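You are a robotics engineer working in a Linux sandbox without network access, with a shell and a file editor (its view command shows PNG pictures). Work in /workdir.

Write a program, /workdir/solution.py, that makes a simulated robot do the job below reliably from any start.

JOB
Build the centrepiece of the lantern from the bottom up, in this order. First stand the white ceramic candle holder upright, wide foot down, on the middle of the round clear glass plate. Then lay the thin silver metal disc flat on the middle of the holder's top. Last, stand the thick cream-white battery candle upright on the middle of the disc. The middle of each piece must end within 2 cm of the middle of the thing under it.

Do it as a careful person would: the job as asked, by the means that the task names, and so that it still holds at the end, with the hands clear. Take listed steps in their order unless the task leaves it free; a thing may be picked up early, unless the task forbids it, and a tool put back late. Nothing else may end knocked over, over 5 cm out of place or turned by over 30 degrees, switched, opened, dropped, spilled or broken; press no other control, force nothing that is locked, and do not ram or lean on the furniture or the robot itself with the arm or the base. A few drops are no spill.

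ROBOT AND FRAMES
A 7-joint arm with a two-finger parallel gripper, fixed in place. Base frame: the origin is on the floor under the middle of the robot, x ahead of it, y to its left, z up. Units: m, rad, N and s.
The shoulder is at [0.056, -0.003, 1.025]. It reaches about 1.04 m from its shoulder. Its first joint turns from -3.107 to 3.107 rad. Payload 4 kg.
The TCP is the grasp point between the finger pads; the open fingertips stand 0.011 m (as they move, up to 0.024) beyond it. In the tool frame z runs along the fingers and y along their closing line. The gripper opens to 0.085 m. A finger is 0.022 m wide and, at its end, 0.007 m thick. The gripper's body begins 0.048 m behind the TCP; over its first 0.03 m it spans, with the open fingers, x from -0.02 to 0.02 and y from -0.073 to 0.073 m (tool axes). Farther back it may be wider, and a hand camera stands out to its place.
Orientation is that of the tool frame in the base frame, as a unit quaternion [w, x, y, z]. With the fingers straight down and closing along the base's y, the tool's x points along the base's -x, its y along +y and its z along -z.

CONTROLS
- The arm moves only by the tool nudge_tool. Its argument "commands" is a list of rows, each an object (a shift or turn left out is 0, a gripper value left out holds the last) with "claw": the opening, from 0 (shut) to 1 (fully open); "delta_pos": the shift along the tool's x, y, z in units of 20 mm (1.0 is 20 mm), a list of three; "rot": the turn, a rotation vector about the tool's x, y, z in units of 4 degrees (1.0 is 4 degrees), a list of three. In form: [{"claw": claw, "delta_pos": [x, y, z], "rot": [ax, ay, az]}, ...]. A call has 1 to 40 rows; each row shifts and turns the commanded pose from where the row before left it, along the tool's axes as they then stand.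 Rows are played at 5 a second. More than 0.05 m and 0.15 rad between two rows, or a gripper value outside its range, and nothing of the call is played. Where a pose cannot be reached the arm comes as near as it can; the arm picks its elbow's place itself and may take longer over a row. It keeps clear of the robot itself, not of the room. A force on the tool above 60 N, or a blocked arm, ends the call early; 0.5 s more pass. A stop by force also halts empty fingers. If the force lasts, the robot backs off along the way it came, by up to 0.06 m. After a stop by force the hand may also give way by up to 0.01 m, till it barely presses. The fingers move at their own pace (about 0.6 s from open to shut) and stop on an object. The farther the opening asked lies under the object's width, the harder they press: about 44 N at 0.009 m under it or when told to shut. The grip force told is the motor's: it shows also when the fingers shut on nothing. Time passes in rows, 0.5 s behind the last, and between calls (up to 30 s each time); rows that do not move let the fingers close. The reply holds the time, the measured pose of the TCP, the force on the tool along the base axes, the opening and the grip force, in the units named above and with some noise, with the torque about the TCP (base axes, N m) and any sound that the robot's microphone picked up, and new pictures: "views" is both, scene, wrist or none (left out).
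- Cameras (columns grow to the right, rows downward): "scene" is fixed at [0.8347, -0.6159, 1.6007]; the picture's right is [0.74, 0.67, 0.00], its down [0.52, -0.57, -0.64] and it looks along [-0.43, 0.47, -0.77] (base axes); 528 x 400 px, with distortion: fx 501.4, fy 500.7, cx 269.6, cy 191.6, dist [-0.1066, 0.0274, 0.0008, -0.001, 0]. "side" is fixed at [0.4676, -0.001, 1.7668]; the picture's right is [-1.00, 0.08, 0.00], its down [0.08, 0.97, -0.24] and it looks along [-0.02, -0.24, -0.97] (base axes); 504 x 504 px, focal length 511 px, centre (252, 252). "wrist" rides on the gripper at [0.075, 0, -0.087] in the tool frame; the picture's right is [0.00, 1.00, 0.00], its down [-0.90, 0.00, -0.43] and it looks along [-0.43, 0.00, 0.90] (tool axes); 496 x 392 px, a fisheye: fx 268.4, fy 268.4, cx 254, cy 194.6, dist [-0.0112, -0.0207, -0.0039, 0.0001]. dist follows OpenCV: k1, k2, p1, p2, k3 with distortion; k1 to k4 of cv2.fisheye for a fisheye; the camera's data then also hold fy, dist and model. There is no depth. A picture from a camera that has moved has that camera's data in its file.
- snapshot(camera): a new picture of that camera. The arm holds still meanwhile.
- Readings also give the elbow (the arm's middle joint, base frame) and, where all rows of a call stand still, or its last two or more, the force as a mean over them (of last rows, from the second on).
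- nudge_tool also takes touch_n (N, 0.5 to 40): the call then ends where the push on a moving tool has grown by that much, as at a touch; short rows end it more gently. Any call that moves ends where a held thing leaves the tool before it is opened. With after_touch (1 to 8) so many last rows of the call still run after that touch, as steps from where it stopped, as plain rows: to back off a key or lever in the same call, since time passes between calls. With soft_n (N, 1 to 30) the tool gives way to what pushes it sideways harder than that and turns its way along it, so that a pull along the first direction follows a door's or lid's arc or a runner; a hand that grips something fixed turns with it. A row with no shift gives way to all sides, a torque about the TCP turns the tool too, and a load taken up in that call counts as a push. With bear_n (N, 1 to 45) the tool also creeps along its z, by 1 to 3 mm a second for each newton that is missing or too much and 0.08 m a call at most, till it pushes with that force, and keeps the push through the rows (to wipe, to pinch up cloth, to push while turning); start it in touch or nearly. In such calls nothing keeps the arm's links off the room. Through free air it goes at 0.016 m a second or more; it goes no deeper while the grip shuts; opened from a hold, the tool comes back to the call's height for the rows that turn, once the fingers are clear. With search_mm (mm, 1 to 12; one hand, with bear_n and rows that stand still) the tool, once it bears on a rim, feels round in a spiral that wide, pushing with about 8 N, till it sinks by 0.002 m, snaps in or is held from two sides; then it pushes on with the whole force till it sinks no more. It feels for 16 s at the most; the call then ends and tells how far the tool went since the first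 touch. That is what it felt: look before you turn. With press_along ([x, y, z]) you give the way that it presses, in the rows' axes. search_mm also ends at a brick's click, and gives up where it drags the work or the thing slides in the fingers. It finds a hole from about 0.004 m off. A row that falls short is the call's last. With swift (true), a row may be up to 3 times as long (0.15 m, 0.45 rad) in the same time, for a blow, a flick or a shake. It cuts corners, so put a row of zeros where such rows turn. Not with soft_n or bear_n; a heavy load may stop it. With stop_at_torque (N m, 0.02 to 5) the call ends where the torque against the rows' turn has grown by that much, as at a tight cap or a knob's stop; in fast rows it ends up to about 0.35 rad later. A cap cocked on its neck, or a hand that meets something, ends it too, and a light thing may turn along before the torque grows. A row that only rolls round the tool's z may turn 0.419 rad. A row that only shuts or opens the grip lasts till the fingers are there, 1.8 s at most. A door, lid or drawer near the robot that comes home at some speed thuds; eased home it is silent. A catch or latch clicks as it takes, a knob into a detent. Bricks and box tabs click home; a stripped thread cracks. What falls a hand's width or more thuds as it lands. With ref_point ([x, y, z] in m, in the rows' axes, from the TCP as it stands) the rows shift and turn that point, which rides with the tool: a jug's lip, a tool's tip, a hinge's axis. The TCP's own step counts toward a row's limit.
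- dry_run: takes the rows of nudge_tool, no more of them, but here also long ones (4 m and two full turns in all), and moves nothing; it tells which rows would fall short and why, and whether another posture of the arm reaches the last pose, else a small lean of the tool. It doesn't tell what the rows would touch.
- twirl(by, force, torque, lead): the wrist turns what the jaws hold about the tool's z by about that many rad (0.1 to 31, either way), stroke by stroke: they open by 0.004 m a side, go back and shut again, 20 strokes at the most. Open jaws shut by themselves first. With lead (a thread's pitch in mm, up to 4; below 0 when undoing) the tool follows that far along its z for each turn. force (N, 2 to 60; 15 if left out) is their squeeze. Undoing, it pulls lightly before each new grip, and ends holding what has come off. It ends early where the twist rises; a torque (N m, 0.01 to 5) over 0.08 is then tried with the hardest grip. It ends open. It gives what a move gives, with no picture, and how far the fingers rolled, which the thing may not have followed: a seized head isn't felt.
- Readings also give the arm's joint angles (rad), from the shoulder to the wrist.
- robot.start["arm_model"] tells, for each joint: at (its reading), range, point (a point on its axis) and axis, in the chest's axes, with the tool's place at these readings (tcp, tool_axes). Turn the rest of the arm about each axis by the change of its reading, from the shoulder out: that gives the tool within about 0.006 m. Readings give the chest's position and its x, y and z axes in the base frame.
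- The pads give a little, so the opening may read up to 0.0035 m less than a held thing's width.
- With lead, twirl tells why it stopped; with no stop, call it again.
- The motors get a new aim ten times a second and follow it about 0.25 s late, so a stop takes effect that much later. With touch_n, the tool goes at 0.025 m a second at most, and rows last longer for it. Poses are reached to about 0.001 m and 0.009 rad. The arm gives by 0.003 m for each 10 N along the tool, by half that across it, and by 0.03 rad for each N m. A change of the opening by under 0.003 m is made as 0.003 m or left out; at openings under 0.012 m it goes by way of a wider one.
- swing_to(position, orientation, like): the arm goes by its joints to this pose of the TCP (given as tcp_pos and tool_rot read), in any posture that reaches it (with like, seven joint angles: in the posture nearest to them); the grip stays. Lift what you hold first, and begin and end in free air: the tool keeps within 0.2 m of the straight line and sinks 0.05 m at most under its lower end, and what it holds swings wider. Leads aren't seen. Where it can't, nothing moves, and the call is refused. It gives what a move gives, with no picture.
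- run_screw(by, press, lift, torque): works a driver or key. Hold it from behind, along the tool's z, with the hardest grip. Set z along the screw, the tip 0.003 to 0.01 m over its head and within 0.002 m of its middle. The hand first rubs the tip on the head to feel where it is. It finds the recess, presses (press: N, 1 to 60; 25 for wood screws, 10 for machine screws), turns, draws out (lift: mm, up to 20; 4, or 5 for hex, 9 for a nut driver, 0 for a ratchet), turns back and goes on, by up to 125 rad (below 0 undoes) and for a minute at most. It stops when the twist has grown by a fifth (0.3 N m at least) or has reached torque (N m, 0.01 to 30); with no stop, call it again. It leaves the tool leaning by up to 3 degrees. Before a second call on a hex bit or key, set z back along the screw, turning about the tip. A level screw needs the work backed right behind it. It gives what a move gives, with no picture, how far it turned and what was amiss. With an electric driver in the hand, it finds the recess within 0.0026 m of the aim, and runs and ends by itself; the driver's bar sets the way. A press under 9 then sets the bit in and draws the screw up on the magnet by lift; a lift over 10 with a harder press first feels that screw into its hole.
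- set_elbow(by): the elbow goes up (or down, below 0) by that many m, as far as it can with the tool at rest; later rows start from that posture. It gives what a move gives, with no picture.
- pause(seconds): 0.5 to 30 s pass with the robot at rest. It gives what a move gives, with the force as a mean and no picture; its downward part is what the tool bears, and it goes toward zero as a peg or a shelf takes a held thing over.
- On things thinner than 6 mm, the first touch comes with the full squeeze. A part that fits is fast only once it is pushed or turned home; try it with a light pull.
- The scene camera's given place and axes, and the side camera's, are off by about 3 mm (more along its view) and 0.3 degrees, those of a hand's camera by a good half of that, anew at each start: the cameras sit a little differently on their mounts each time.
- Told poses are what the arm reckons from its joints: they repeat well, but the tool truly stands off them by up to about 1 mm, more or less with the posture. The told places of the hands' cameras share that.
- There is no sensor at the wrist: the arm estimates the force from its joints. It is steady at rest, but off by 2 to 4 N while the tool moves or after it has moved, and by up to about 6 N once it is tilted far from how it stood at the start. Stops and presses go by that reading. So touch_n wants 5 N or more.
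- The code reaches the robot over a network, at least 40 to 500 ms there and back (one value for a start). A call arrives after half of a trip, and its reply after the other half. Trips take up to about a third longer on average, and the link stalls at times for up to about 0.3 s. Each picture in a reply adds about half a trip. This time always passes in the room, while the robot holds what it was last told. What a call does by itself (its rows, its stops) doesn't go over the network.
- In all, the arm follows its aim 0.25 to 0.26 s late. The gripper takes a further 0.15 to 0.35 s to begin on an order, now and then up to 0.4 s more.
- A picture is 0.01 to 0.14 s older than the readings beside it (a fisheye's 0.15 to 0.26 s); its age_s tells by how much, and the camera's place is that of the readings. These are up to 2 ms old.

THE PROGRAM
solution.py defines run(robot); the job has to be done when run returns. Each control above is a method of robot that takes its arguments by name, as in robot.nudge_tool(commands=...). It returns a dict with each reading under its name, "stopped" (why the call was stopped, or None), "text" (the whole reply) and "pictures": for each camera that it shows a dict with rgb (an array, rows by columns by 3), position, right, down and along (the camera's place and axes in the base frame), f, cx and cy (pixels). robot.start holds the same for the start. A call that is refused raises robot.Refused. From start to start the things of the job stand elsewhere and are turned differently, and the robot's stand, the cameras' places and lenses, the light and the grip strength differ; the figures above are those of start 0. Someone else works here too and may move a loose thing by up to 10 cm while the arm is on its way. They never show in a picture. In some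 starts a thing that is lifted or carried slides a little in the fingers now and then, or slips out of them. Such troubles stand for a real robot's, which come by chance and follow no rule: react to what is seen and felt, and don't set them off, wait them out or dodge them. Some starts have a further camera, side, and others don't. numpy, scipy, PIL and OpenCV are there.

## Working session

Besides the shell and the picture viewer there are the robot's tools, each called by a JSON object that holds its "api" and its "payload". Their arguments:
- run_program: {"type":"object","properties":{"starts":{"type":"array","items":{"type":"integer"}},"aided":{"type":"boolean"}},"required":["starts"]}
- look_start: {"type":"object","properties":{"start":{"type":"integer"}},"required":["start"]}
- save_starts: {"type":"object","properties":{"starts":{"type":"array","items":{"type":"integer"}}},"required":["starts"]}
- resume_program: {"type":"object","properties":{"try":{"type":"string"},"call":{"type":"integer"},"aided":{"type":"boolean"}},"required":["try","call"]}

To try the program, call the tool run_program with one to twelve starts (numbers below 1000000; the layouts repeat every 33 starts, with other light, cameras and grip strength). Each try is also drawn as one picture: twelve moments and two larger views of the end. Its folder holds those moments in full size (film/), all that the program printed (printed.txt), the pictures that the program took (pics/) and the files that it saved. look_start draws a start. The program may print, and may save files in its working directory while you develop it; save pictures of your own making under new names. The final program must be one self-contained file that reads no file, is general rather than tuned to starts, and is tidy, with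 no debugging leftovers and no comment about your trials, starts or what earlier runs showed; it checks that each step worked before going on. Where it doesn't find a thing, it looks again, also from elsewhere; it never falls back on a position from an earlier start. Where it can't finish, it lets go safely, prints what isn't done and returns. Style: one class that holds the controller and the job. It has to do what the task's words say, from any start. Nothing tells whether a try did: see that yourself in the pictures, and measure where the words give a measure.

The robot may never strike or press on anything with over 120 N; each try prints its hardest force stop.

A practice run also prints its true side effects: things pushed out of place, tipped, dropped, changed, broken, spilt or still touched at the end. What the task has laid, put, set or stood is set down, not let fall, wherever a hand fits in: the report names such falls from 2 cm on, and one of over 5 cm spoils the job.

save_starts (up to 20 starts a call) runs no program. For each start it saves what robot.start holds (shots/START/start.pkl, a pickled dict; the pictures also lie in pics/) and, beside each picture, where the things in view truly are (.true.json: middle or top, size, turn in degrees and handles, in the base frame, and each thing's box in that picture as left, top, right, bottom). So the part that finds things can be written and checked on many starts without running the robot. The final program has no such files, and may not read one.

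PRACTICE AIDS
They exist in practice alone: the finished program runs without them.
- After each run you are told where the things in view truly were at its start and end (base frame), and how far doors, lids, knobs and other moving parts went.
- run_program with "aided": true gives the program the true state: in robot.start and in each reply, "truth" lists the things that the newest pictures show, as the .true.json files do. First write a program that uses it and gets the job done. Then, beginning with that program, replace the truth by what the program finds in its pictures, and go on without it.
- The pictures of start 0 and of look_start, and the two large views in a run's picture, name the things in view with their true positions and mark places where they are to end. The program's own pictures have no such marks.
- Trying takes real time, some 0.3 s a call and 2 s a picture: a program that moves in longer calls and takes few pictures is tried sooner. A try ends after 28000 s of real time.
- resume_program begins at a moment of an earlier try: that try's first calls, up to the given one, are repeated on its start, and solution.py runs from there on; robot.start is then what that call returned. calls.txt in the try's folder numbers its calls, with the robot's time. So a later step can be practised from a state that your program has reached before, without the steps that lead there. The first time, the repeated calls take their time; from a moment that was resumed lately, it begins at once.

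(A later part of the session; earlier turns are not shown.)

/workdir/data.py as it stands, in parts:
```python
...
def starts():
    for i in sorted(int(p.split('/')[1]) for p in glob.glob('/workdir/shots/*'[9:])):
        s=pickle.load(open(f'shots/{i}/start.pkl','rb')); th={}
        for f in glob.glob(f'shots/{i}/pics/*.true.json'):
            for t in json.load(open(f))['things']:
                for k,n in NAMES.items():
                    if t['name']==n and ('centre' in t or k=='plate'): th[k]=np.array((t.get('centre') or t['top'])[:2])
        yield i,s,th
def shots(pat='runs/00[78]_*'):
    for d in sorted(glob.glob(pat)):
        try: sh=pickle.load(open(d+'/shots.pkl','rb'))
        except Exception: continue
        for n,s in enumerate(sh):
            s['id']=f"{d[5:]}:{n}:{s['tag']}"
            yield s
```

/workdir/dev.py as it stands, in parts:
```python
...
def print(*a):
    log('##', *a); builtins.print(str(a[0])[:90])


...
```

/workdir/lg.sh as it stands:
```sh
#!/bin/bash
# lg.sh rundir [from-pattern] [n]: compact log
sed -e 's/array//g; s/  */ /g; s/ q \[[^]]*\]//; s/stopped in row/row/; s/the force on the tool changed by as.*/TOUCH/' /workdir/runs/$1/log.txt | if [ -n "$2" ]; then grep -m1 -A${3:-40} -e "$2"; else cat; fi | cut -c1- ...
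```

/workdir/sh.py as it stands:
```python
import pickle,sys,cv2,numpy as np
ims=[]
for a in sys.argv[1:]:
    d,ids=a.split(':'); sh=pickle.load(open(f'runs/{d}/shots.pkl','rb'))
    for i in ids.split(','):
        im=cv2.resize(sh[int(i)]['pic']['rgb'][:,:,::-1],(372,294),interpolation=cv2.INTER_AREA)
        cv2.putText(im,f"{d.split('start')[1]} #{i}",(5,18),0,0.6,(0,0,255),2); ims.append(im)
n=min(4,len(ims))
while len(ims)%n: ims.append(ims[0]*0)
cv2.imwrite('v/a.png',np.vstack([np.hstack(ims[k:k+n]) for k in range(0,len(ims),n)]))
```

```bash
cd /workdir; grep -n "def colour_match" core.py; sed -n 255,365p core.py
```

```text
288:    def colour_match(self, picture, kind, place):
            in_view &= r2 < 1
            gain = np.polyval([k[4], k[1], k[0], 1], r2)
            x, y = (x * gain + 2 * k[2] * x * y + k[3] * (r2 + 2 * x * x),
                    y * gain + 2 * k[3] * x * y + k[2] * (r2 + 2 * y * y))
        column = np.where(in_view, picture['f'] * x + picture['cx'], -9).astype(np.float32)
        row = (picture.get('fy', picture['f']) * y + picture['cy']).astype(np.float32)
        return cv2.remap(picture[layer], column, row, cv2.INTER_LINEAR, borderValue=(np.nan,) * 3)

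    def circles(self, picture, kind, near, reach):
        """Where edges in the level plane through `near` line up with the piece's circles: [(score, place)], best first."""
        cell = max(0.0008, 1.1 * np.linalg.norm(near - picture['position']) / picture['f'])
        size = int(RINGS[kind][0] / cell) + 2
        count = int(reach / cell) + size + 2
        line = np.arange(-count, count + 1) * cell
        offsets = np.dstack([*np.meshgrid(line, line), np.zeros((len(line), len(line)))])
        plane = cv2.GaussianBlur(self.sample(picture, near + offsets) * np.float32([1, 1.5, 1.5]), (0, 0), 0.8)
        dy, dx = np.gradient(plane, axis=(0, 1))
        strength = (dx * dx + dy * dy).sum(2)
        if np.isnan(strength).all():
            return []
        strength += 3 * np.nanpercentile(strength, 35) + 1e-7
        score = 0
        for edges, wave in ((dx * dx - dy * dy, np.cos), (2 * dx * dy, np.sin)):
            kernel = np.zeros((2 * size + 1, 2 * size + 1), np.float32)
            for radius in RINGS[kind]:
                columns, rows = np.round(CIRCLE[:, :2].T * radius / cell).astype(int) + size
                np.add.at(kernel, (rows, columns), wave(2 * ANGLES) / (len(ANGLES) * len(RINGS[kind])))
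            score += cv2.filter2D(np.nan_to_num(edges.sum(2) / strength), -1, kernel, borderType=cv2.BORDER_CONSTANT)
        score[np.linalg.norm(offsets, axis=2) > reach] = 0
        window = np.ones((2 * int(0.012 / cell) + 1,) * 2, np.uint8)
        peaks = (score == cv2.dilate(score, window)) & (score > 0.1)
        return sorted(zip(score[peaks], near + offsets[peaks]), key=lambda peak: -peak[0])[:25]

    def colour_match(self, picture, kind, place):
        """How well the colour at a place fits the piece, from 0 to 1."""
        radius = RINGS[kind][0]
        band = np.linspace(0.75 if kind == 'plate' else 0.4, 0.92, 6) * radius
        inside, around = (self.sample(picture, place + radii[:, None, None] * CIRCLE[::6]).reshape(-1, 3)
                          for radii in (band, radius + np.linspace(0.008, 0.045, 6)))
        inside = inside[np.isfinite(inside[:, 0])]
        if len(inside) < 150:
            return 0.0
        inside = np.median(inside, axis=0)
        around = around[around[:, 0] > inside[0] - 0.6]
        if len(around) < 40 or inside[0] < 4.3:
            return 0.0
        brighter, *tint = inside - np.median(around, axis=0)
        return 1 / (1 + (self.apart(tint, TINT[kind]) / TINT_SPREAD[kind]) ** 4 + (max(0, abs(brighter) - 0.15) / 0.2) ** 2)

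    def candidates(self, picture, kind, near, reach):
        """[(score, place)] by circles and colour together, best first."""
        found = [(score * self.colour_match(picture, kind, place), place)
                 for score, place in self.circles(picture, kind, near, reach)]
        return sorted(found, key=lambda candidate: -candidate[0])

    def locate(self, picture, kind, near, reach):
        """The piece's place in a close picture, or None."""
        found = self.candidates(picture, kind, near, reach)
        return found[0][1] if found and found[0][0] > 0.42 else None

    def confirm(self, kind, reach):
        """Looks whether the piece is still where it was last seen, and returns its place."""
        found = self.circles(self.look(), kind, self.places[kind], reach + 0.004)
        if not found or found[0][0] < 0.3 or self.apart(found[0][1], self.places[kind]) > reach:
            raise RuntimeError(f'the {kind} is not where it was')
        return found[0][1]

    @staticmethod
    def clutter_layer(picture):
        """1 where a picture from above shows anything but bare table: edges, and dark or strongly coloured patches."""
        tones = cv2.GaussianBlur(picture['tones'], (0, 0), 0.7)
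        lit = tones[..., 0] > np.percentile(tones[..., 0], 90) - 0.5
        brighter, yellower, _ = cv2.split(tones - np.median(tones[lit], axis=0))
        slope = np.linalg.norm(np.gradient(tones * [1, 1.5, 1.5], axis=(0, 1)), axis=(0, 3))
        marked = np.uint8((slope > max(0.016, 3 * np.median(slope[lit]))) | (brighter < -0.9) | (yellower > 0.15))
        marked = cv2.morphologyEx(marked, cv2.MORPH_CLOSE, cv2.getStructuringElement(cv2.MORPH_ELLIPSE, (15, 15)))
        _, labels, blobs, _ = cv2.connectedComponentsWithStats(marked)
        return np.float32(marked * (blobs[:, cv2.CC_STAT_AREA] > 150)[labels])

    def clutter(self, points, own):
        """The share of these points that no view of this attempt shows as bare table, the piece `own` aside."""
        points = points.reshape(1, -1, 3) * [1, 1, 0] + TABLE * UP
        taken = np.min([np.nan_to_num(self.sample(view, points, 'clutter'), nan=1) for view in self.table_views], axis=0)
        return np.mean(taken * (np.linalg.norm((points - self.places[own])[..., :2], axis=2) > 0.049))

    # ---------------------------------------------------------------- searching

    def look_over(self, place, height=0.37):
        """A picture from that height over the table, as nearly from straight above the place as the arm reaches."""
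        heading, poses = self.bearing(place), []
        for lean in np.radians([0, 8, -8, 16, -16, 24, -24, 32, 40]):
            eye = self.at_height(place, TABLE + height) - (TABLE + height - place[2]) * np.tan(lean) * self.level(heading)
            poses.append(self.shifted(np.array([*eye, heading, CAMERA_DIP - lean]), -CAMERA))
        self.travel(min(poses, key=self.reach_cost))
        picture = self.look()
        self.table_views.append(dict(picture, clutter=self.clutter_layer(picture)))
        return picture

    def sightings(self, kind, pictures):
        """The likeliest places of a piece standing on the table, by the votes of several pictures."""
        lists, places = [], []
        for picture in pictures:
            depth = (TABLE + HEIGHT[kind] - picture['position'][2]) / picture['along'][2]
            lists.append(self.candidates(picture, kind, picture['position'] + depth * picture['along'], 0.7 * depth + 0.1))
        votes = [(sum(max([0] + [score for score, spot in found if self.apart(place, spot) < 0.025]) for found in lists), place)
                 for _, place in sum(lists, [])]
        for vote, place in sorted(votes, key=lambda entry: -entry[0]):
            if vote > 0.25 and 0.28 < self.apart(place, self.shoulder) < 1 and all(self.apart(place, p) > 0.08 for p in places):
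                places.append(place)
        return places[:3]
```

```bash
cd /workdir; cat t6.py; echo ------; cat t4.py; echo -----; cat h_grip2.py; echo ----; cat data.py; ls runs
```

```text
import sys,types,pickle,glob
from core import *
np.set_printoptions(precision=2,suppress=True,linewidth=200)
j=Centrepiece(types.SimpleNamespace(start=pickle.load(open('shots/0/start.pkl','rb'))))
rows=[]
for d in sorted(sum([glob.glob(p) for p in sys.argv[1:]],[])):
    try: sh=pickle.load(open(d+'/shots.pkl','rb'))
    except Exception: continue
    last={}
    for n,s in enumerate(sh):
        if not s['tag'].endswith('look_over') or 'plate' not in s['truth']: continue
        key=tuple(np.round(s['pose'][:3]/.03).astype(int))+tuple(round(t['pos'][2],1) for t in s['truth'].values())
        if key in last: continue
        last[key]=1
        pic=j.developed(s['pic']); clip=(s['pic']['rgb'].max(2)>=252).mean()
        T={k:np.array([*t['pos'][:2],(t['foot_top_z'][0] if k!='plate' else .76)+HEIGHT[k]]) for k,t in s['truth'].items()}
        def aim(z): return pic['position']+(z-pic['position'][2])/pic['along'][2]*pic['along']
        jobs=[(k,aim(TABLE+HEIGHT[k]),.2,'table') for k in HEIGHT]
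        if j.apart(aim(.76),T['plate'])<.04:
            jobs+=[(k,j.at_height(T['plate'],z),.09,'stack') for k,z in (('holder',.879),('disc',.882),('candle',.962))]
        for k,near,reach,where in jobs:
            there=k in T and abs(T[k][2]-near[2])<.008 and s['truth'][k].get('tilt',0)%180<8
            got=False
            for r,p in j.circles(pic,k,near,reach)[:8]:
                c=j.colour_match(pic,k,p); true=there and j.apart(p,T[k])<.012
                if there and not true and j.apart(p,T[k])<.025: continue
                rows.append((k,where,bool(true),r,c,j.apart(p,near),clip,f'{d[5:]}:{n}')); got|=true
            if there and not got and j.apart(T[k],near)<.05: rows.append((k,where,True,0,0,0,clip,f'{d[5:]}:{n}'))
pickle.dump(rows,open('v/rows.pkl','wb'))
for k in HEIGHT:
    for where in ('table','stack'):
        tr=sorted([r for r in rows if r[:3]==(k,where,True) and r[5]<.05],key=lambda r:r[3]*r[4])
        fa=sorted([r for r in rows if r[:3]==(k,where,False)],key=lambda r:-r[3]*r[4])
        fr=sorted(fa,key=lambda r:-r[3])
        f=lambda L:' '.join('%.2fx%.2f(%s c%.2f)'%(r[3],r[4],r[7].replace('_start','_'),r[6]) for r in L[:4])
        print(k,where,len(tr),'\n  worst true',f(tr),'\n  low ring  ',f(sorted(tr,key=lambda r:r[3])),'\n  best false',f(fa),'\n  false ring',f(fr))
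------
from data import *; from core import *
import time,types
np.set_printoptions(precision=2,suppress=True,linewidth=200)
t0=time.time(); bad=0
for i,s,th in starts():
    for cams in (('scene','wrist'),('scene','side','wrist')):
        j=Centrepiece(types.SimpleNamespace(start=s))
        for k in RINGS:
            g=j.sightings(k,[j.pictures[c] for c in cams])
            ok=[j.apart(p,th[k])<.03 for p in g]
            if not ok or not ok[0]: print(i,len(cams),k,ok,[p[:2] for p in g],th[k])
print(time.time()-t0)
-----
class Exp(Dev):
    def where(self, k):
        self.look(); t = self.truth[k]; p = self.pose()
        d = t['pos'] - p[:3]
        return f"fwd {d @ self.level(p[3]) * 1000:.0f} lat {d @ self.level(p[3] + DOWN) * 1000:.0f} z {d[2] * 1000:.0f} tilt {t['tilt']} w {self.state['width']} f {self.state['finger_force']}"

    def build(self):
        self.tries = dict.fromkeys(TRIES, 1)
        self.inspect()
        for dip, h, ask in ((55, 0.055, 0.062), (25, 0.045, 0.062), (55, 0.055, 0.068), (45, 0.052, 0.0)) * 2:
            GRIP_DIP['candle'] = np.radians(dip); GRIP_HEIGHT['candle'] = h
            for attempt in range(2):
                try:
                    self.find('holder'); candle = self.find('candle')
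                    grip = self.grips('candle', candle, 60)[0][1]
                    above, entry, _ = self.approach('candle', grip)
                    self.travel(above, dip > 30); self.move(entry + 0.045 * RISE); self.move(entry, steps=0.012); self.confirm('candle', 0.01)
                    grip[:2] = self.truth['candle']['pos'][:2]
                    self.move(grip, steps=0.01); self.grip(ask)
                    log('EXP', dip, h, ask, self.where('candle'))
                    t0 = self.state['clock']
                    self.play(self.rows([grip + 0.07 * RISE], 0.02))
                    for i in range(7):
                        log('EXP   t%.0f' % (self.state['clock'] - t0), self.where('candle'))
                        if not self.holding() or self.state['width'] < 0.06: break
                        self.state = self.robot.pause(seconds=2.5)
                    else:
                        self.touch_down(grip, 0.06)
                    self.let_go(); log('EXP after', self.where('candle'))
                    if self.truth['candle']['tilt'] > 20: return ['tipped']
                    break
                except RuntimeError as e:
                    log('EXP trouble', e); self.let_go()
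                except LookupError:
                    return ['lost']
        return []
JOB = Exp
----
import pickle,json,glob,numpy as np
NAMES = {'holder': 'candle holder', 'disc': 'metal disc', 'candle': 'battery candle', 'plate': 'round glass plate'}
def starts():
    for i in sorted(int(p.split('/')[1]) for p in glob.glob('/workdir/shots/*'[9:])):
        s=pickle.load(open(f'shots/{i}/start.pkl','rb')); th={}
        for f in glob.glob(f'shots/{i}/pics/*.true.json'):
            for t in json.load(open(f))['things']:
                for k,n in NAMES.items():
                    if t['name']==n and ('centre' in t or k=='plate'): th[k]=np.array((t.get('centre') or t['top'])[:2])
        yield i,s,th
def shots(pat='runs/00[78]_*'):
    for d in sorted(glob.glob(pat)):
        try: sh=pickle.load(open(d+'/shots.pkl','rb'))
        except Exception: continue
        for n,s in enumerate(sh):
            s['id']=f"{d[5:]}:{n}:{s['tag']}"
            yield s
003_start0
004_start0
005_start0
006_start0
006_start1
007_start0
007_start1
008_start2
008_start3
008_start4
008_start5
008_start6
008_start7
008_start8
008_start9
009_start0
009_start2
009_start7
012_start1
012_start5
012_start8
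013_start10
013_start11
013_start12
013_start13
013_start14
013_start15
013_start16
013_start18
014_start0
014_start14
015_start0
015_start1
015_start14
```

View /workdir/start0/pics/000_scene.png

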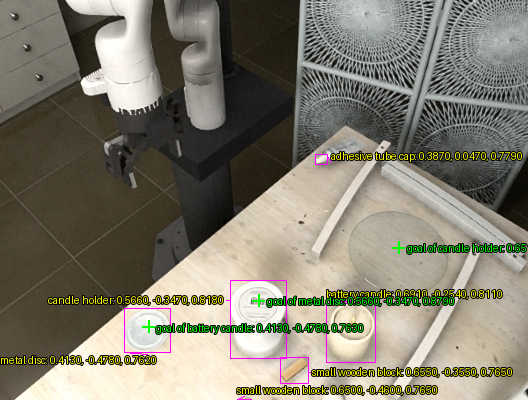

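```bash
cd /workdir; sed -n 365,396p core.py; python t6.py 'runs/01[2-5]_*'
```

```text
    def guesses(self, kind):
        """Places to try: the last known one, then what the latest pictures, new ones and a sweep of the hand show."""
        if kind in self.places:
            yield self.at_height(self.places[kind], TABLE + HEIGHT[kind])
        else:
            yield from self.sightings(kind, self.pictures.values())[:2]
        yield from self.sightings(kind, [self.look(camera) for camera in self.pictures])
        last_bearing = self.bearing(self.places['plate']) if 'plate' in self.places else self.first_bearing / 4
        for bearing in np.linspace(last_bearing, self.first_bearing, 3):
            for distance in (0.7, 0.5):
                spot = self.at_height(self.shoulder + distance * self.level(bearing), TABLE)
                yield from self.sightings(kind, [self.look_over(spot, 0.45)])

    def find(self, kind, height=0.37):
        """The place of a piece that stands on the table or the plate, measured from above it."""
        for place in self.guesses(kind):
            for _ in range(4):
                seen = self.locate(self.look_over(place, height), kind, place, 0.2)
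                if seen is None:
                    break
                if self.apart(seen, place) < 0.025:
                    self.places[kind] = seen
                    return seen
                place = seen
        raise LookupError(f'the {kind} is nowhere to be seen')

    # ---------------------------------------------------------------- planning

    def obstacles(self, own):
        """The tall pieces other than `own`, as (place, radius, height of the top)."""
        return [(self.places[kind], RINGS[kind][0], self.places[kind][2] + extra)
plate table 34 
  worst true 0.49x0.97(013_12:11 c0.00) 0.48x1.00(013_15:0 c0.03) 0.50x0.99(013_13:0 c0.00) 0.52x0.99(014_0:0 c0.00) 
  low ring   0.48x1.00(013_15:0 c0.03) 0.49x0.97(013_12:11 c0.00) 0.50x0.99(013_13:0 c0.00) 0.52x0.99(014_0:0 c0.00) 
  best false 0.39x0.94(015_1:1 c0.00) 0.38x0.92(015_1:4 c0.03) 0.38x0.91(012_1:2 c0.01) 0.35x0.95(012_1:31 c0.07) 
  false ring 0.52x0.19(012_1:35 c0.06) 0.49x0.04(013_14:46 c0.01) 0.47x0.04(013_11:28 c0.00) 0.46x0.29(013_14:40 c0.08)
plate stack 0 
  worst true  
  low ring    
  best false  
  false ring 
holder table 41 
  worst true 0.00x0.00(013_13:18 c0.00) 0.00x0.00(013_15:22 c0.02) 0.00x0.00(013_16:18 c0.00) 0.00x0.00(013_18:24 c0.03) 
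  low ring   0.00x0.00(013_13:18 c0.00) 0.00x0.00(013_15:22 c0.02) 0.00x0.00(013_16:18 c0.00) 0.00x0.00(013_18:24 c0.03) 
  best false 0.51x0.98(013_11:1 c0.00) 0.46x1.00(013_10:16 c0.33) 0.43x1.00(015_1:4 c0.03) 0.43x0.99(013_10:18 c0.23) 
  false ring 0.78x0.26(012_1:49 c0.00) 0.63x0.24(012_1:46 c0.12) 0.60x0.01(013_12:29 c0.03) 0.60x0.00(015_1:1 c0.00)
holder stack 16 
  worst true 0.00x0.00(013_13:18 c0.00) 0.00x0.00(013_16:18 c0.00) 0.00x0.00(013_18:24 c0.03) 0.55x0.00(013_15:22 c0.02) 
  low ring   0.00x0.00(013_13:18 c0.00) 0.00x0.00(013_16:18 c0.00) 0.00x0.00(013_18:24 c0.03) 0.53x0.00(013_11:28 c0.00) 
  best false 0.23x0.04(013_11:28 c0.00) 0.23x0.03(013_16:18 c0.00) 0.18x0.04(012_5:0 c0.00) 0.16x0.05(013_18:0 c0.04) 
  false ring 0.29x0.02(013_18:24 c0.03) 0.28x0.02(013_18:18 c0.00) 0.27x0.02(013_14:46 c0.01) 0.27x0.01(012_1:19 c0.01)
disc table 17 
  worst true 0.82x0.06(013_10:15 c0.31) 0.82x0.11(013_10:19 c0.31) 0.89x0.93(013_14:20 c0.21) 0.88x0.95(012_5:12 c0.01) 
  low ring   0.82x0.11(013_10:19 c0.31) 0.82x0.06(013_10:15 c0.31) 0.87x1.00(012_8:16 c0.00) 0.88x0.95(012_5:12 c0.01) 
  best false 0.68x0.65(013_11:22 c0.00) 0.68x0.65(012_1:19 c0.01) 0.44x0.95(013_12:21 c0.00) 0.63x0.67(013_16:12 c0.06) 
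  false ring 0.94x0.00(013_18:19 c0.01) 0.93x0.00(013_14:41 c0.06) 0.93x0.00(013_16:13 c0.00) 0.93x0.00(013_18:1 c0.04)
disc stack 16 
  worst true 0.00x0.00(013_13:18 c0.00) 0.00x0.00(013_15:22 c0.02) 0.00x0.00(013_16:18 c0.00) 0.00x0.00(013_18:24 c0.03) 
  low ring   0.00x0.00(013_13:18 c0.00) 0.00x0.00(013_15:22 c0.02) 0.00x0.00(013_16:18 c0.00) 0.00x0.00(013_18:24 c0.03) 
  best false 0.16x0.10(013_18:18 c0.00) 0.39x0.01(013_14:46 c0.01) 0.39x0.01(013_11:28 c0.00) 0.39x0.01(013_18:24 c0.03) 
  false ring 0.39x0.01(013_14:46 c0.01) 0.39x0.01(013_18:24 c0.03) 0.39x0.01(013_11:28 c0.00) 0.36x0.00(012_5:16 c0.00)
candle table 31 
  worst true 0.75x0.12(013_10:13 c0.32) 0.77x0.65(013_10:1 c0.44) 0.83x0.81(015_1:2 c0.02) 0.84x0.83(012_1:1 c0.01) 
  low ring   0.75x0.12(013_10:13 c0.32) 0.75x0.99(013_13:13 c0.00) 0.75x1.00(012_8:25 c0.07) 0.76x0.97(013_13:1 c0.00) 
  best false 0.42x1.00(012_1:38 c0.00) 0.40x1.00(013_11:28 c0.00) 0.41x0.98(013_16:18 c0.00) 0.39x1.00(012_1:28 c0.02) 
  false ring 0.87x0.02(012_1:49 c0.00) 0.84x0.00(013_10:16 c0.33) 0.79x0.00(013_10:14 c0.15) 0.75x0.00(013_10:18 c0.23)
candle stack 7 
  worst true 0.72x0.99(013_15:22 c0.02) 0.73x0.99(013_13:18 c0.00) 0.74x0.99(013_14:46 c0.01) 0.75x0.98(013_16:18 c0.00) 
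  low ring   0.72x0.99(013_15:22 c0.02) 0.73x0.99(013_13:18 c0.00) 0.74x0.99(013_14:46 c0.01) 0.74x1.00(012_8:29 c0.00) 
  best false 0.26x0.75(012_5:16 c0.00) 0.21x0.92(013_16:18 c0.00) 0.30x0.59(013_18:18 c0.00) 0.27x0.65(013_15:16 c0.08) 
  false ring 0.64x0.00(013_16:12 c0.06) 0.60x0.00(013_15:16 c0.08) 0.60x0.00(013_18:18 c0.00) 0.59x0.00(012_5:16 c0.00)
```

```bash
cd /workdir; python - <<'P'
import pickle
for d in ['013_start10','012_start1','015_start0','015_start1','015_start14','014_start0','014_start14']:
    sh=pickle.load(open(f'runs/{d}/shots.pkl','rb'))
    print(d,len(sh),[(i,round(s['truth']['candle']['tilt'])) for i,s in enumerate(sh) if 'candle' in s['truth'] and s['truth']['candle'].get('tilt',0)>15])
P
cat shots/0/pics/000_scene.true.json | head -c 2500
```

```text
013_start10 20 []
012_start1 50 [(23, 90), (24, 90), (25, 90), (26, 90), (27, 90), (28, 90), (29, 90), (30, 90), (31, 90), (32, 90), (33, 90), (34, 90), (35, 90), (36, 90), (37, 90), (38, 90), (39, 90), (40, 90), (41, 90), (42, 90), (43, 90), (44, 90), (45, 90), (46, 90), (47, 90), (48, 90), (49, 90)]
015_start0 91 []
015_start1 67 [(65, 26), (66, 26)]
015_start14 95 []
014_start0 69 []
014_start14 73 []
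{"time_s": 0.0, "things": [{"name": "candle holder", "centre": [0.566, -0.347, 0.818], "size": [0.09, 0.09, 0.116], "yaw": -29.0, "tilt": 0, "foot_top_z": [0.76, 0.876], "box": [230, 280, 286, 358]}, {"name": "round glass plate", "top": [0.651, -0.03, 0.764], "size": [0.13, 0.13], "yaw": 0.0}, {"name": "metal disc", "centre": [0.413, -0.478, 0.762], "size": [0.083, 0.083, 0.003], "yaw": -120.0, "tilt": 0, "foot_top_z": [0.76, 0.763], "box": [124, 308, 170, 352]}, {"name": "battery candle", "centre": [0.691, -0.254, 0.811], "size": [0.073, 0.073, 0.103], "yaw": -77.0, "tilt": 0, "foot_top_z": [0.76, 0.863], "box": [326, 303, 375, 362]}, {"name": "metal disc", "top": [0.413, -0.478, 0.763], "size": [0.05, 0.05], "yaw": -120.0}, {"name": "small wooden block", "centre": [0.655, -0.355, 0.765], "size": [0.048, 0.016, 0.01], "yaw": 80.0, "tilt": 0, "foot_top_z": [0.76, 0.769], "box": [280, 357, 308, 383]}, {"name": "small wooden block", "centre": [0.65, -0.46, 0.765], "size": [0.048, 0.016, 0.01], "yaw": -12.0, "tilt": 0, "foot_top_z": [0.76, 0.769], "box": [237, 399, 251, 408]}, {"name": "adhesive tube cap", "centre": [0.387, 0.047, 0.779], "size": [0.017, 0.017, 0.027], "yaw": -9.0, "tilt": 82, "foot_top_z": [0.769, 0.789], "box": [315, 154, 327, 164]}]}
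```

```bash
cd /workdir; python sh.py 013_start10:0,1,13,15 012_start1:24,25,28,38 013_start11:1,22,28 015_start1:66
```

```text
(no output)
```

View /workdir/v/a.png

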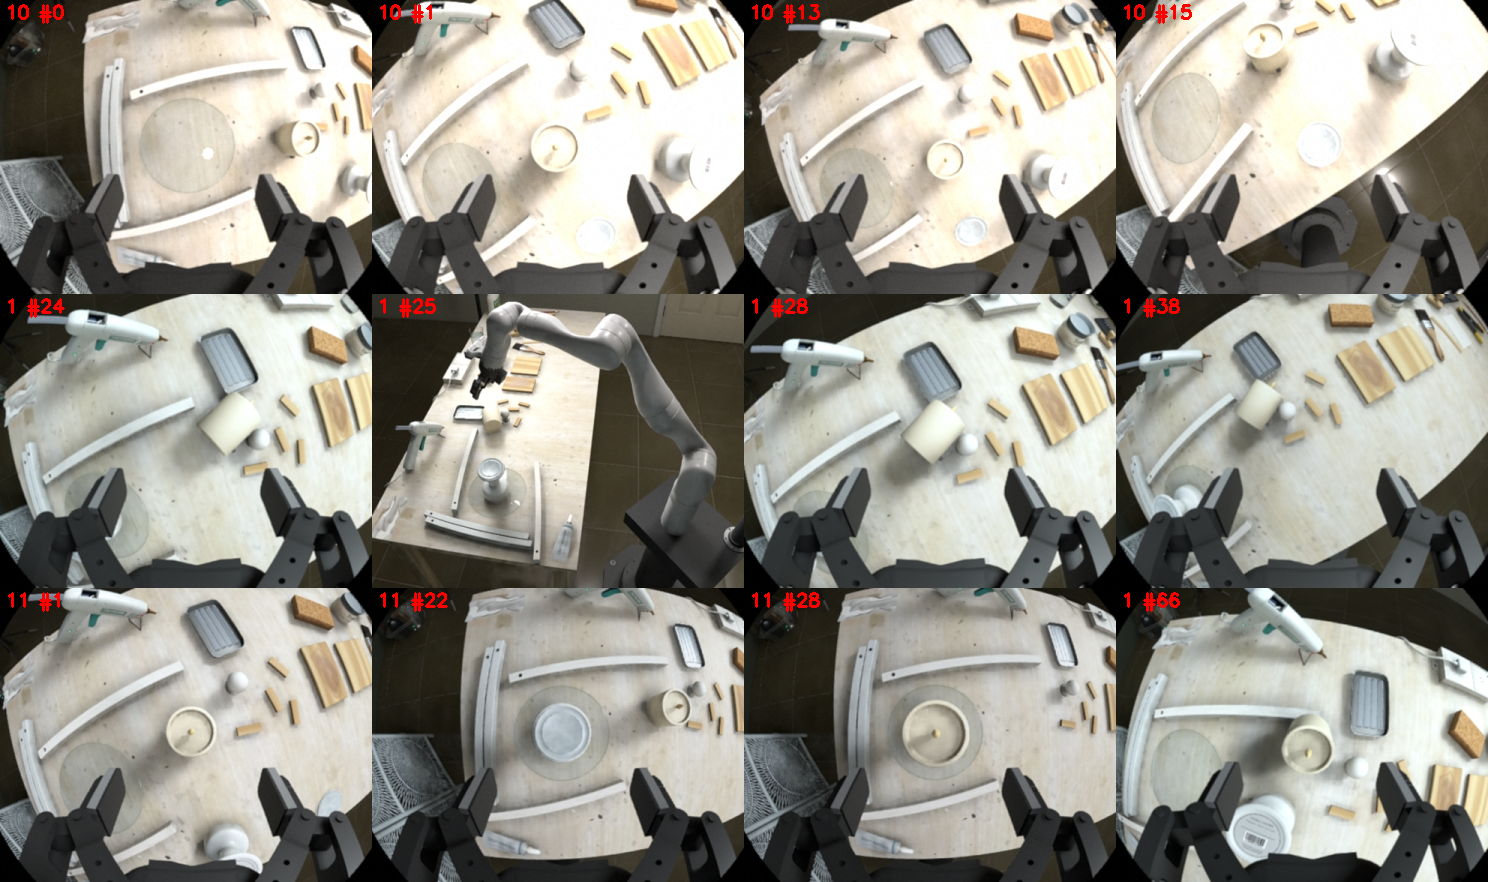

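```bash
cd /workdir; python - <<'P'
from data import *
out=[]
for i,s,th in starts():
    r=[]
    for c in ('wrist','scene','side'):
        if c in s['pictures']:
            im=s['pictures'][c]['rgb']; g=im.max(2)
            lit=g>0.6*np.percentile(g,97)
            r.append('%.2f/%3d'%((im.min(2)[lit]>=250).mean(),np.median(g[lit])))
        else: r.append('   -    ')
    out.append((r,i))
for r,i in sorted(out,reverse=True)[:14]+sorted(out,key=lambda o:int(o[0][0][5:]))[:6]: print(i,r)
print(len(out), sum('-' in o[0][2] for o in out))
P
```

```text
3 ['0.60/255', '0.00/203', '0.00/199']
104 ['0.54/255', '0.00/188', '0.00/212']
9 ['0.39/252', '0.01/220', '0.00/193']
19 ['0.26/251', '0.01/212', '0.00/205']
10 ['0.24/252', '0.01/193', '0.05/206']
124 ['0.23/253', '0.00/200', '0.05/215']
1 ['0.22/242', '0.03/220', '0.01/219']
132 ['0.21/225', '0.02/212', '0.00/201']
111 ['0.19/245', '0.00/198', '0.01/191']
5138 ['0.17/242', '0.00/203', '0.00/200']
121 ['0.16/240', '0.00/198', '0.00/166']
0 ['0.14/243', '0.01/208', '0.00/163']
5 ['0.13/244', '0.00/220', '0.00/204']
103 ['0.11/215', '0.00/202', '0.00/177']
5137 ['0.00/155', '0.01/221', '0.01/214']
115 ['0.00/164', '0.00/197', '0.00/172']
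105 ['0.00/173', '0.01/208', '0.01/190']
126 ['0.00/176', '0.00/204', '0.00/192']
129 ['0.00/177', '0.00/204', '0.00/188']
29 ['0.00/184', '0.01/225', '0.00/181']
73 0
```

```bash
cd /workdir; python - <<'P'
import pickle,cv2,numpy as np
ims=[]
for i in (3,104,9,19,124,5137):
    s=pickle.load(open(f'shots/{i}/start.pkl','rb'))
    im=s['pictures']['wrist']['rgb'][:,:,::-1].copy(); cv2.putText(im,str(i),(5,20),0,0.7,(0,0,255),2); ims.append(im)
cv2.imwrite('v/a.png',np.vstack([np.hstack(ims[:3]),np.hstack(ims[3:])]))
s=pickle.load(open(f'shots/3/start.pkl','rb')); print({k:v for k,v in s['pictures']['wrist'].items() if k!='rgb'})
P
```

```text
{'position': array([ 0.0024, -0.435 ,  1.1166]), 'right': array([-2.e-04,  1.e+00, -1.e-04]), 'down': array([9.022e-01, 1.000e-04, 4.313e-01]), 'along': array([ 4.313e-01, -1.000e-04, -9.022e-01]), 'f': 268.4, 'cx': 254.0, 'cy': 194.6, 'fy': 268.4, 'dist': array([-0.0112, -0.0207, -0.0039,  0.0001]), 'model': 'fisheye', 'age_s': 0.232}
```

View /workdir/v/a.png

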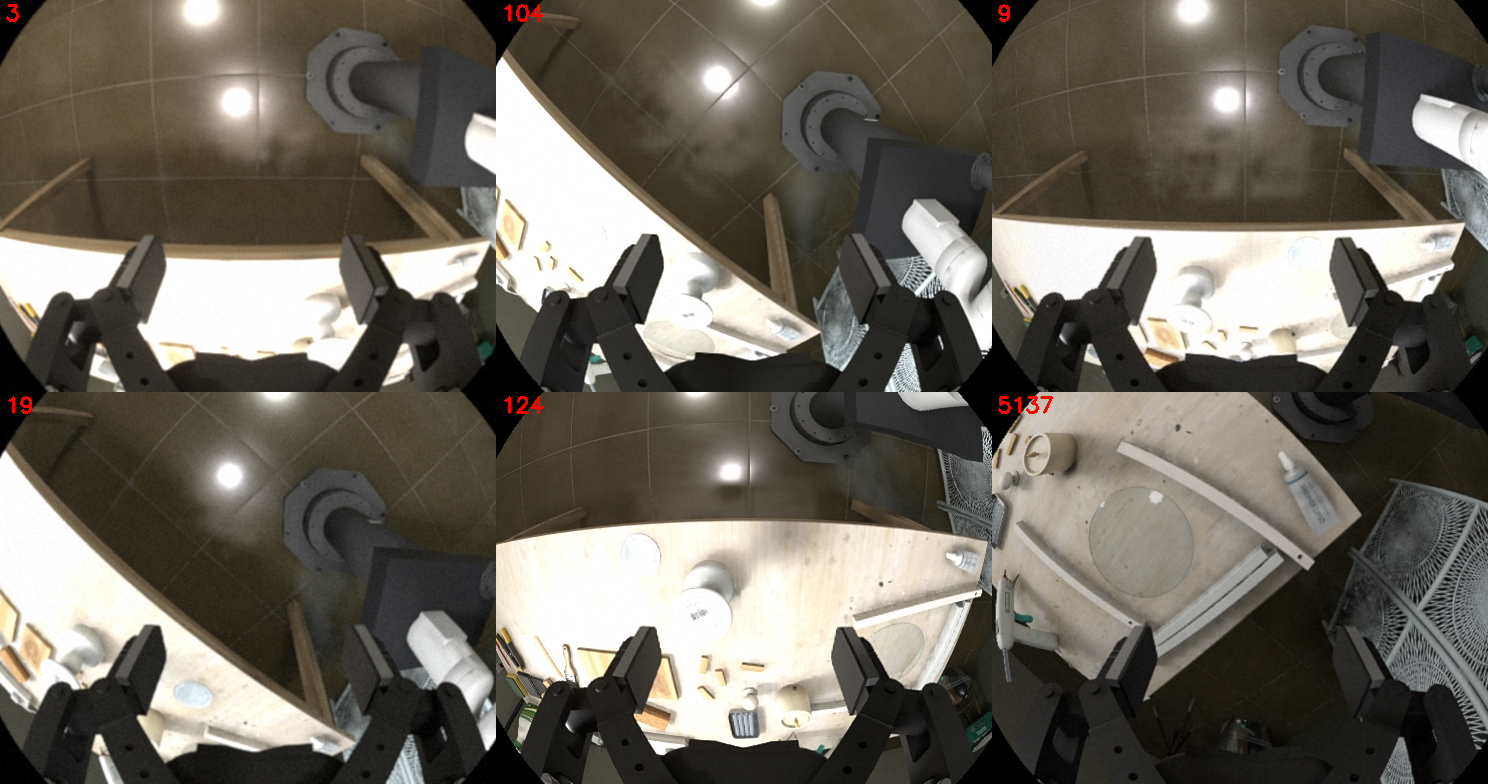

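```bash
cd /workdir; python - <<'P'
import pickle,cv2,numpy as np,glob
for d in sorted(glob.glob('runs/008_*')+glob.glob('runs/01[23]_*')):
    try: sh=pickle.load(open(d+'/shots.pkl','rb'))
    except Exception as e: print(d,e); continue
    r=[]
    for s in sh:
        p=s.get('pic')
        if p is None or p.get('model')!='fisheye': continue
        im=p['rgb']; r.append('%d/%d'%(im.mean(),100*(im.min(2)>=250).mean()))
    print(d[5:],' '.join(r[:22]))
P
```

```text
008_start2 140/0 122/0 133/0 110/0 122/2 135/0 142/3 108/0 122/0 141/0 139/0 151/0 156/0 146/0 119/0 127/0 116/0 150/0 150/0 154/0 143/0 117/0
008_start3 146/0 142/0 149/1 119/1 126/0 142/4 142/8 156/7 121/0 128/0 135/0 143/0 163/0 146/0 136/1 134/0 134/0 165/0 172/0 174/0 177/1 137/0
008_start4 153/4 150/5 143/6 125/4 140/8 151/9 105/0 145/13 150/6 157/25 125/5 149/6 165/5 172/0 184/2 174/0 181/1 143/6 139/0 150/5 181/14 179/5
008_start5 135/0 122/0 114/0 93/0 101/0 143/5 134/2 104/0
008_start6 132/0 118/0 132/0 101/0 107/0 120/0 129/1 101/0 122/0 124/0 129/0 136/0 144/0 151/0 121/0 128/0 123/0 148/0 148/0 163/1 150/0 124/0
008_start7 150/0 138/0 133/0 109/0 137/3 156/0 154/0 123/1 123/0 161/0 174/0 153/0 170/0 173/0 131/0 130/0 156/0 174/0 157/0 166/0 155/0 134/0
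008_start8 153/0 135/0 148/0 105/0 124/0 148/3 136/0 112/1 131/0 159/0 173/0 166/0 161/0 181/0 167/0 167/0 161/0 168/0 175/0 174/0 162/0 130/0
008_start9 149/1 143/4 142/0 109/0 134/3 154/24 140/13 151/6 146/8 158/6 130/0 142/1 142/0 145/0 140/0 140/0 122/0 138/2 135/1 157/0 157/0 165/2
012_start1 129/1 144/0 153/0 145/7 140/6 152/0 171/15 151/0 152/2 133/0 137/0 135/2 149/0 135/0 137/0 137/0 153/1 125/0 143/0 162/4 141/0 138/3
012_start5 131/0 137/0 122/0 105/0 119/0 149/0 117/0 122/0 116/0 139/0 117/0 146/0 147/0 154/0 156/0 165/0 115/0 128/0 147/0 149/0 122/0 118/0
012_start8 132/0 148/0 147/0 124/0 143/1 123/0 161/3 150/0 149/0 152/0 177/0 127/0 140/0 137/0 134/0 171/0 131/0 135/0 134/0 128/0 145/0 160/0
013_start10 148/6 184/25 170/14 155/6 157/7 170/14 147/1 119/2 138/7 138/5 154/5 164/10 141/1 163/15 164/8 158/4 141/7 160/16
013_start11 114/0 151/0 131/0 106/0 127/0 144/0 127/0 141/0 130/0 129/0 135/0 146/0 120/0 137/0 116/0 129/0 135/0 161/0 149/0 152/0 120/0 146/0
013_start12 141/2 164/0 134/0 119/0 133/0 146/0 135/0 126/0 114/0 128/3 149/5 123/0 149/0 129/0 131/0 157/0 110/0 126/0 117/0 110/0 121/0 112/0
013_start13 98/0 119/0 123/0 111/0 120/0 135/0 109/0 114/0 110/0 118/0 117/0 139/0 97/0 117/0 126/0 122/0 118/0 96/0 95/0
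013_start14 148/8 158/4 167/8 142/3 138/3 161/6 166/3 164/6 149/11 155/11 160/19 146/7 167/13 166/6 153/3 139/13 144/14 158/15 146/7 164/8 136/6 142/10
013_start15 130/0 148/0 151/0 148/3 151/3 170/19 136/0 152/0 150/0 176/0 128/0 151/0 158/0 166/0 170/0 169/0 134/0 149/0 170/2 175/5 153/0 129/0
013_start16 130/0 141/0 150/0 113/0 120/0 134/0 118/0 140/0 143/0 152/0 157/0 154/0 134/0 132/0 159/0 157/0 144/0 112/0 121/0
013_start18 125/1 141/0 141/0 128/0 143/4 128/2 127/0 149/1 151/0 126/1 117/0 139/2 118/0 134/0 148/0 147/0 165/0 159/0 116/0 134/0 156/2 151/1
```

```bash
cd /workdir; python - <<'P'
import pickle,cv2,numpy as np
sh=pickle.load(open('runs/013_start10/shots.pkl','rb'))
for i in (1,2):
  im=sh[i]['pic']['rgb']
  for c in range(3): print(i,c,np.bincount(im[...,c].ravel(),minlength=256)[232:]//100)
for i,s in enumerate(sh): print(i,s['tag'],s['cam'],np.round(s['pose'],2),end=' | ')
ims=[sh[i]['pic']['rgb'][:,:,::-1] for i in (2,14,16)]
cv2.imwrite('v/a.png',np.hstack(ims))
P
./lg.sh 013_start10 | head -30
```

```text
1 0 [  7   6   6   6   6   6   6   6   6   6   6   6   7   6   7   7   8   8
  11  20  44  92 152 551]
1 1 [  7   7   7   7   7   8   8   8   9   9   9   9   9  10   9   9  10  10
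  11  19  40  86 140 446]
1 2 [  9   9  10  10   9  10  10  10  11  11  12  12  13  14  14  14  15  16
  18  25  38  64  91 254]
2 0 [  5   5   5   5   6   6   6   6   6   6   7   7   7   7   8   8  10  10
  13  22  47  94 147 509]
2 1 [  9   9   9  10   9   9   9   9  10  10  10  11  11  11  12  12  13  13
  15  22  41  78 121 368]
2 2 [ 15  14  15  15  16  16  17  16  17  18  19  19  20  20  19  20  20  20
  20  24  30  39  50 121]
0 inspect/find/look_over wrist [ 0.42 -0.46  1.07 -0.92  1.13] | 1 stand_holder/find/look_over wrist [ 0.25 -0.61  1.02 -1.26  1.14] | 2 stand_holder/find/look_over wrist [ 0.02 -0.66  1.02 -1.64  1.13] | 3 stand_holder/find/look_over wrist [ 0.24 -0.42  1.02 -1.17  1.13] | 4 stand_holder/find/guesses scene [ 0.24 -0.42  1.02 -1.17  1.13] | 5 stand_holder/find/guesses wrist [ 0.24 -0.42  1.02 -1.17  1.13] | 6 stand_holder/find/guesses side [ 0.24 -0.42  1.02 -1.17  1.13] | 7 stand_holder/find/look_over wrist [ 0.02 -0.66  1.02 -1.63  1.14] | 8 stand_holder/find/look_over wrist [ 0.24 -0.42  1.02 -1.17  1.13] | 9 stand_holder/find/look_over wrist [ 0.35 -0.22  1.03 -0.64  1.27] | 10 find/guesses/look_over wrist [ 0.47 -0.52  1.1  -0.91  1.14] | 11 find/guesses/look_over wrist [ 0.35 -0.37  1.1  -0.9   1.14] | 12 stand_holder/find/look_over wrist [ 0.19 -0.43  1.02 -1.28  1.13] | 13 find/guesses/look_over wrist [ 0.29 -0.63  1.1  -1.22  1.14] | 14 find/guesses/look_over wrist [ 0.22 -0.44  1.1  -1.22  1.13] | 15 stand_holder/find/look_over wrist [ 0.16 -0.45  1.02 -1.36  1.14] | 16 find/guesses/look_over wrist [ 0.08 -0.67  1.1  -1.54  1.14] | 17 stand_holder/find/look_over wrist [ 0.12 -0.51  1.02 -1.45  1.13] | 18 find/guesses/look_over wrist [ 0.07 -0.47  1.1  -1.54  1.14] | 19 stand_holder/find/look_over wrist [ 0.12 -0.46  1.02 -1.44  1.14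] |  play 21 [] [ 0.4173 -0.4628 1.0693 -0.9171 1.1325] F [-2.4, -2.0, 2.4] w 0.0852 0.0 t 5.4 
 look #0 wrist inspect/find/look_over
 locate plate z0.764 [0.59, 0.18] [ 0.4412 -0.4819 0.764 ] [2.2 0.1]
 locate holder z0.879 [0.01, 0.0] None 
 locate disc z0.882 [0.0, 0.0] None 
 locate candle z0.962 [0.15, 0.11] None 
INSPECT ('holder', None) {'holder': 0, 'disc': 0, 'candle': 0} [(([ 0.026, -0.68 , 0.818]), 0), (([ 0.139, -0.485, 0.762]), 0), (([ 0.266, -0.633, 0.811]), 0), (([ 0.439, -0.482, 0.762]), 0)]
 play 7 [] [ 0.2508 -0.6121 1.0194 -1.2645 1.1403] F [-1.6, -0.1, 2.8] w 0.0852 0.1 t 7.9 
 look #1 wrist stand_holder/find/look_over
 locate candle z0.840 [0.42, 0.36] [ 0.271 -0.632 0.84 ] [5. 1.]
 play 7 [] [ 0.0163 -0.6618 1.0212 -1.636 1.1313] F [-2.3, 0.0, 1.8] w 0.0852 0.0 t 10.5 
 look #2 wrist stand_holder/find/look_over
 locate holder z0.875 [0.42, 0.25] None 
 play 10 [] [ 0.2385 -0.4166 1.0184 -1.1705 1.1306] F [-1.6, -0.3, 1.2] w 0.0852 0.0 t 13.5 
 look #3 wrist stand_holder/find/look_over
 locate holder z0.875 [0.08, 0.02] None 
 look #4 scene stand_holder/find/guesses
 look #5 wrist stand_holder/find/guesses
 look #6 side stand_holder/find/guesses
 play 10 [] [ 0.0173 -0.663 1.0163 -1.6282 1.1447] F [-1.3, 0.1, 1.8] w 0.0852 0.0 t 17.0 
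 look #7 wrist stand_holder/find/look_over
 locate holder z0.875 [0.36, 0.28] None 
 play 10 [] [ 0.2389 -0.4162 1.0188 -1.169 1.1279] F [-2.6, -1.4, 2.3] w 0.0852 0.1 t 19.9 
 look #8 wrist stand_holder/find/look_over
 locate holder z0.875 [0.05, 0.04] None 
 play 7 [] [ 0.3547 -0.2232 1.0255 -0.6436 1.2737] F [-0.4, 0.3, 1.1] w 0.0852 0.0 t 22.3 
 look #9 wrist stand_holder/find/look_over
 locate holder z0.875 [0.1, 0.01] None 
 play 10 [] [ 0.4736 -0.5247 1.098 -0.9083 1.1355] F [-0.4, -1.5, 1.2] w 0.0852 0.0 t 25.4 
 look #10 wrist find/guesses/look_over
```

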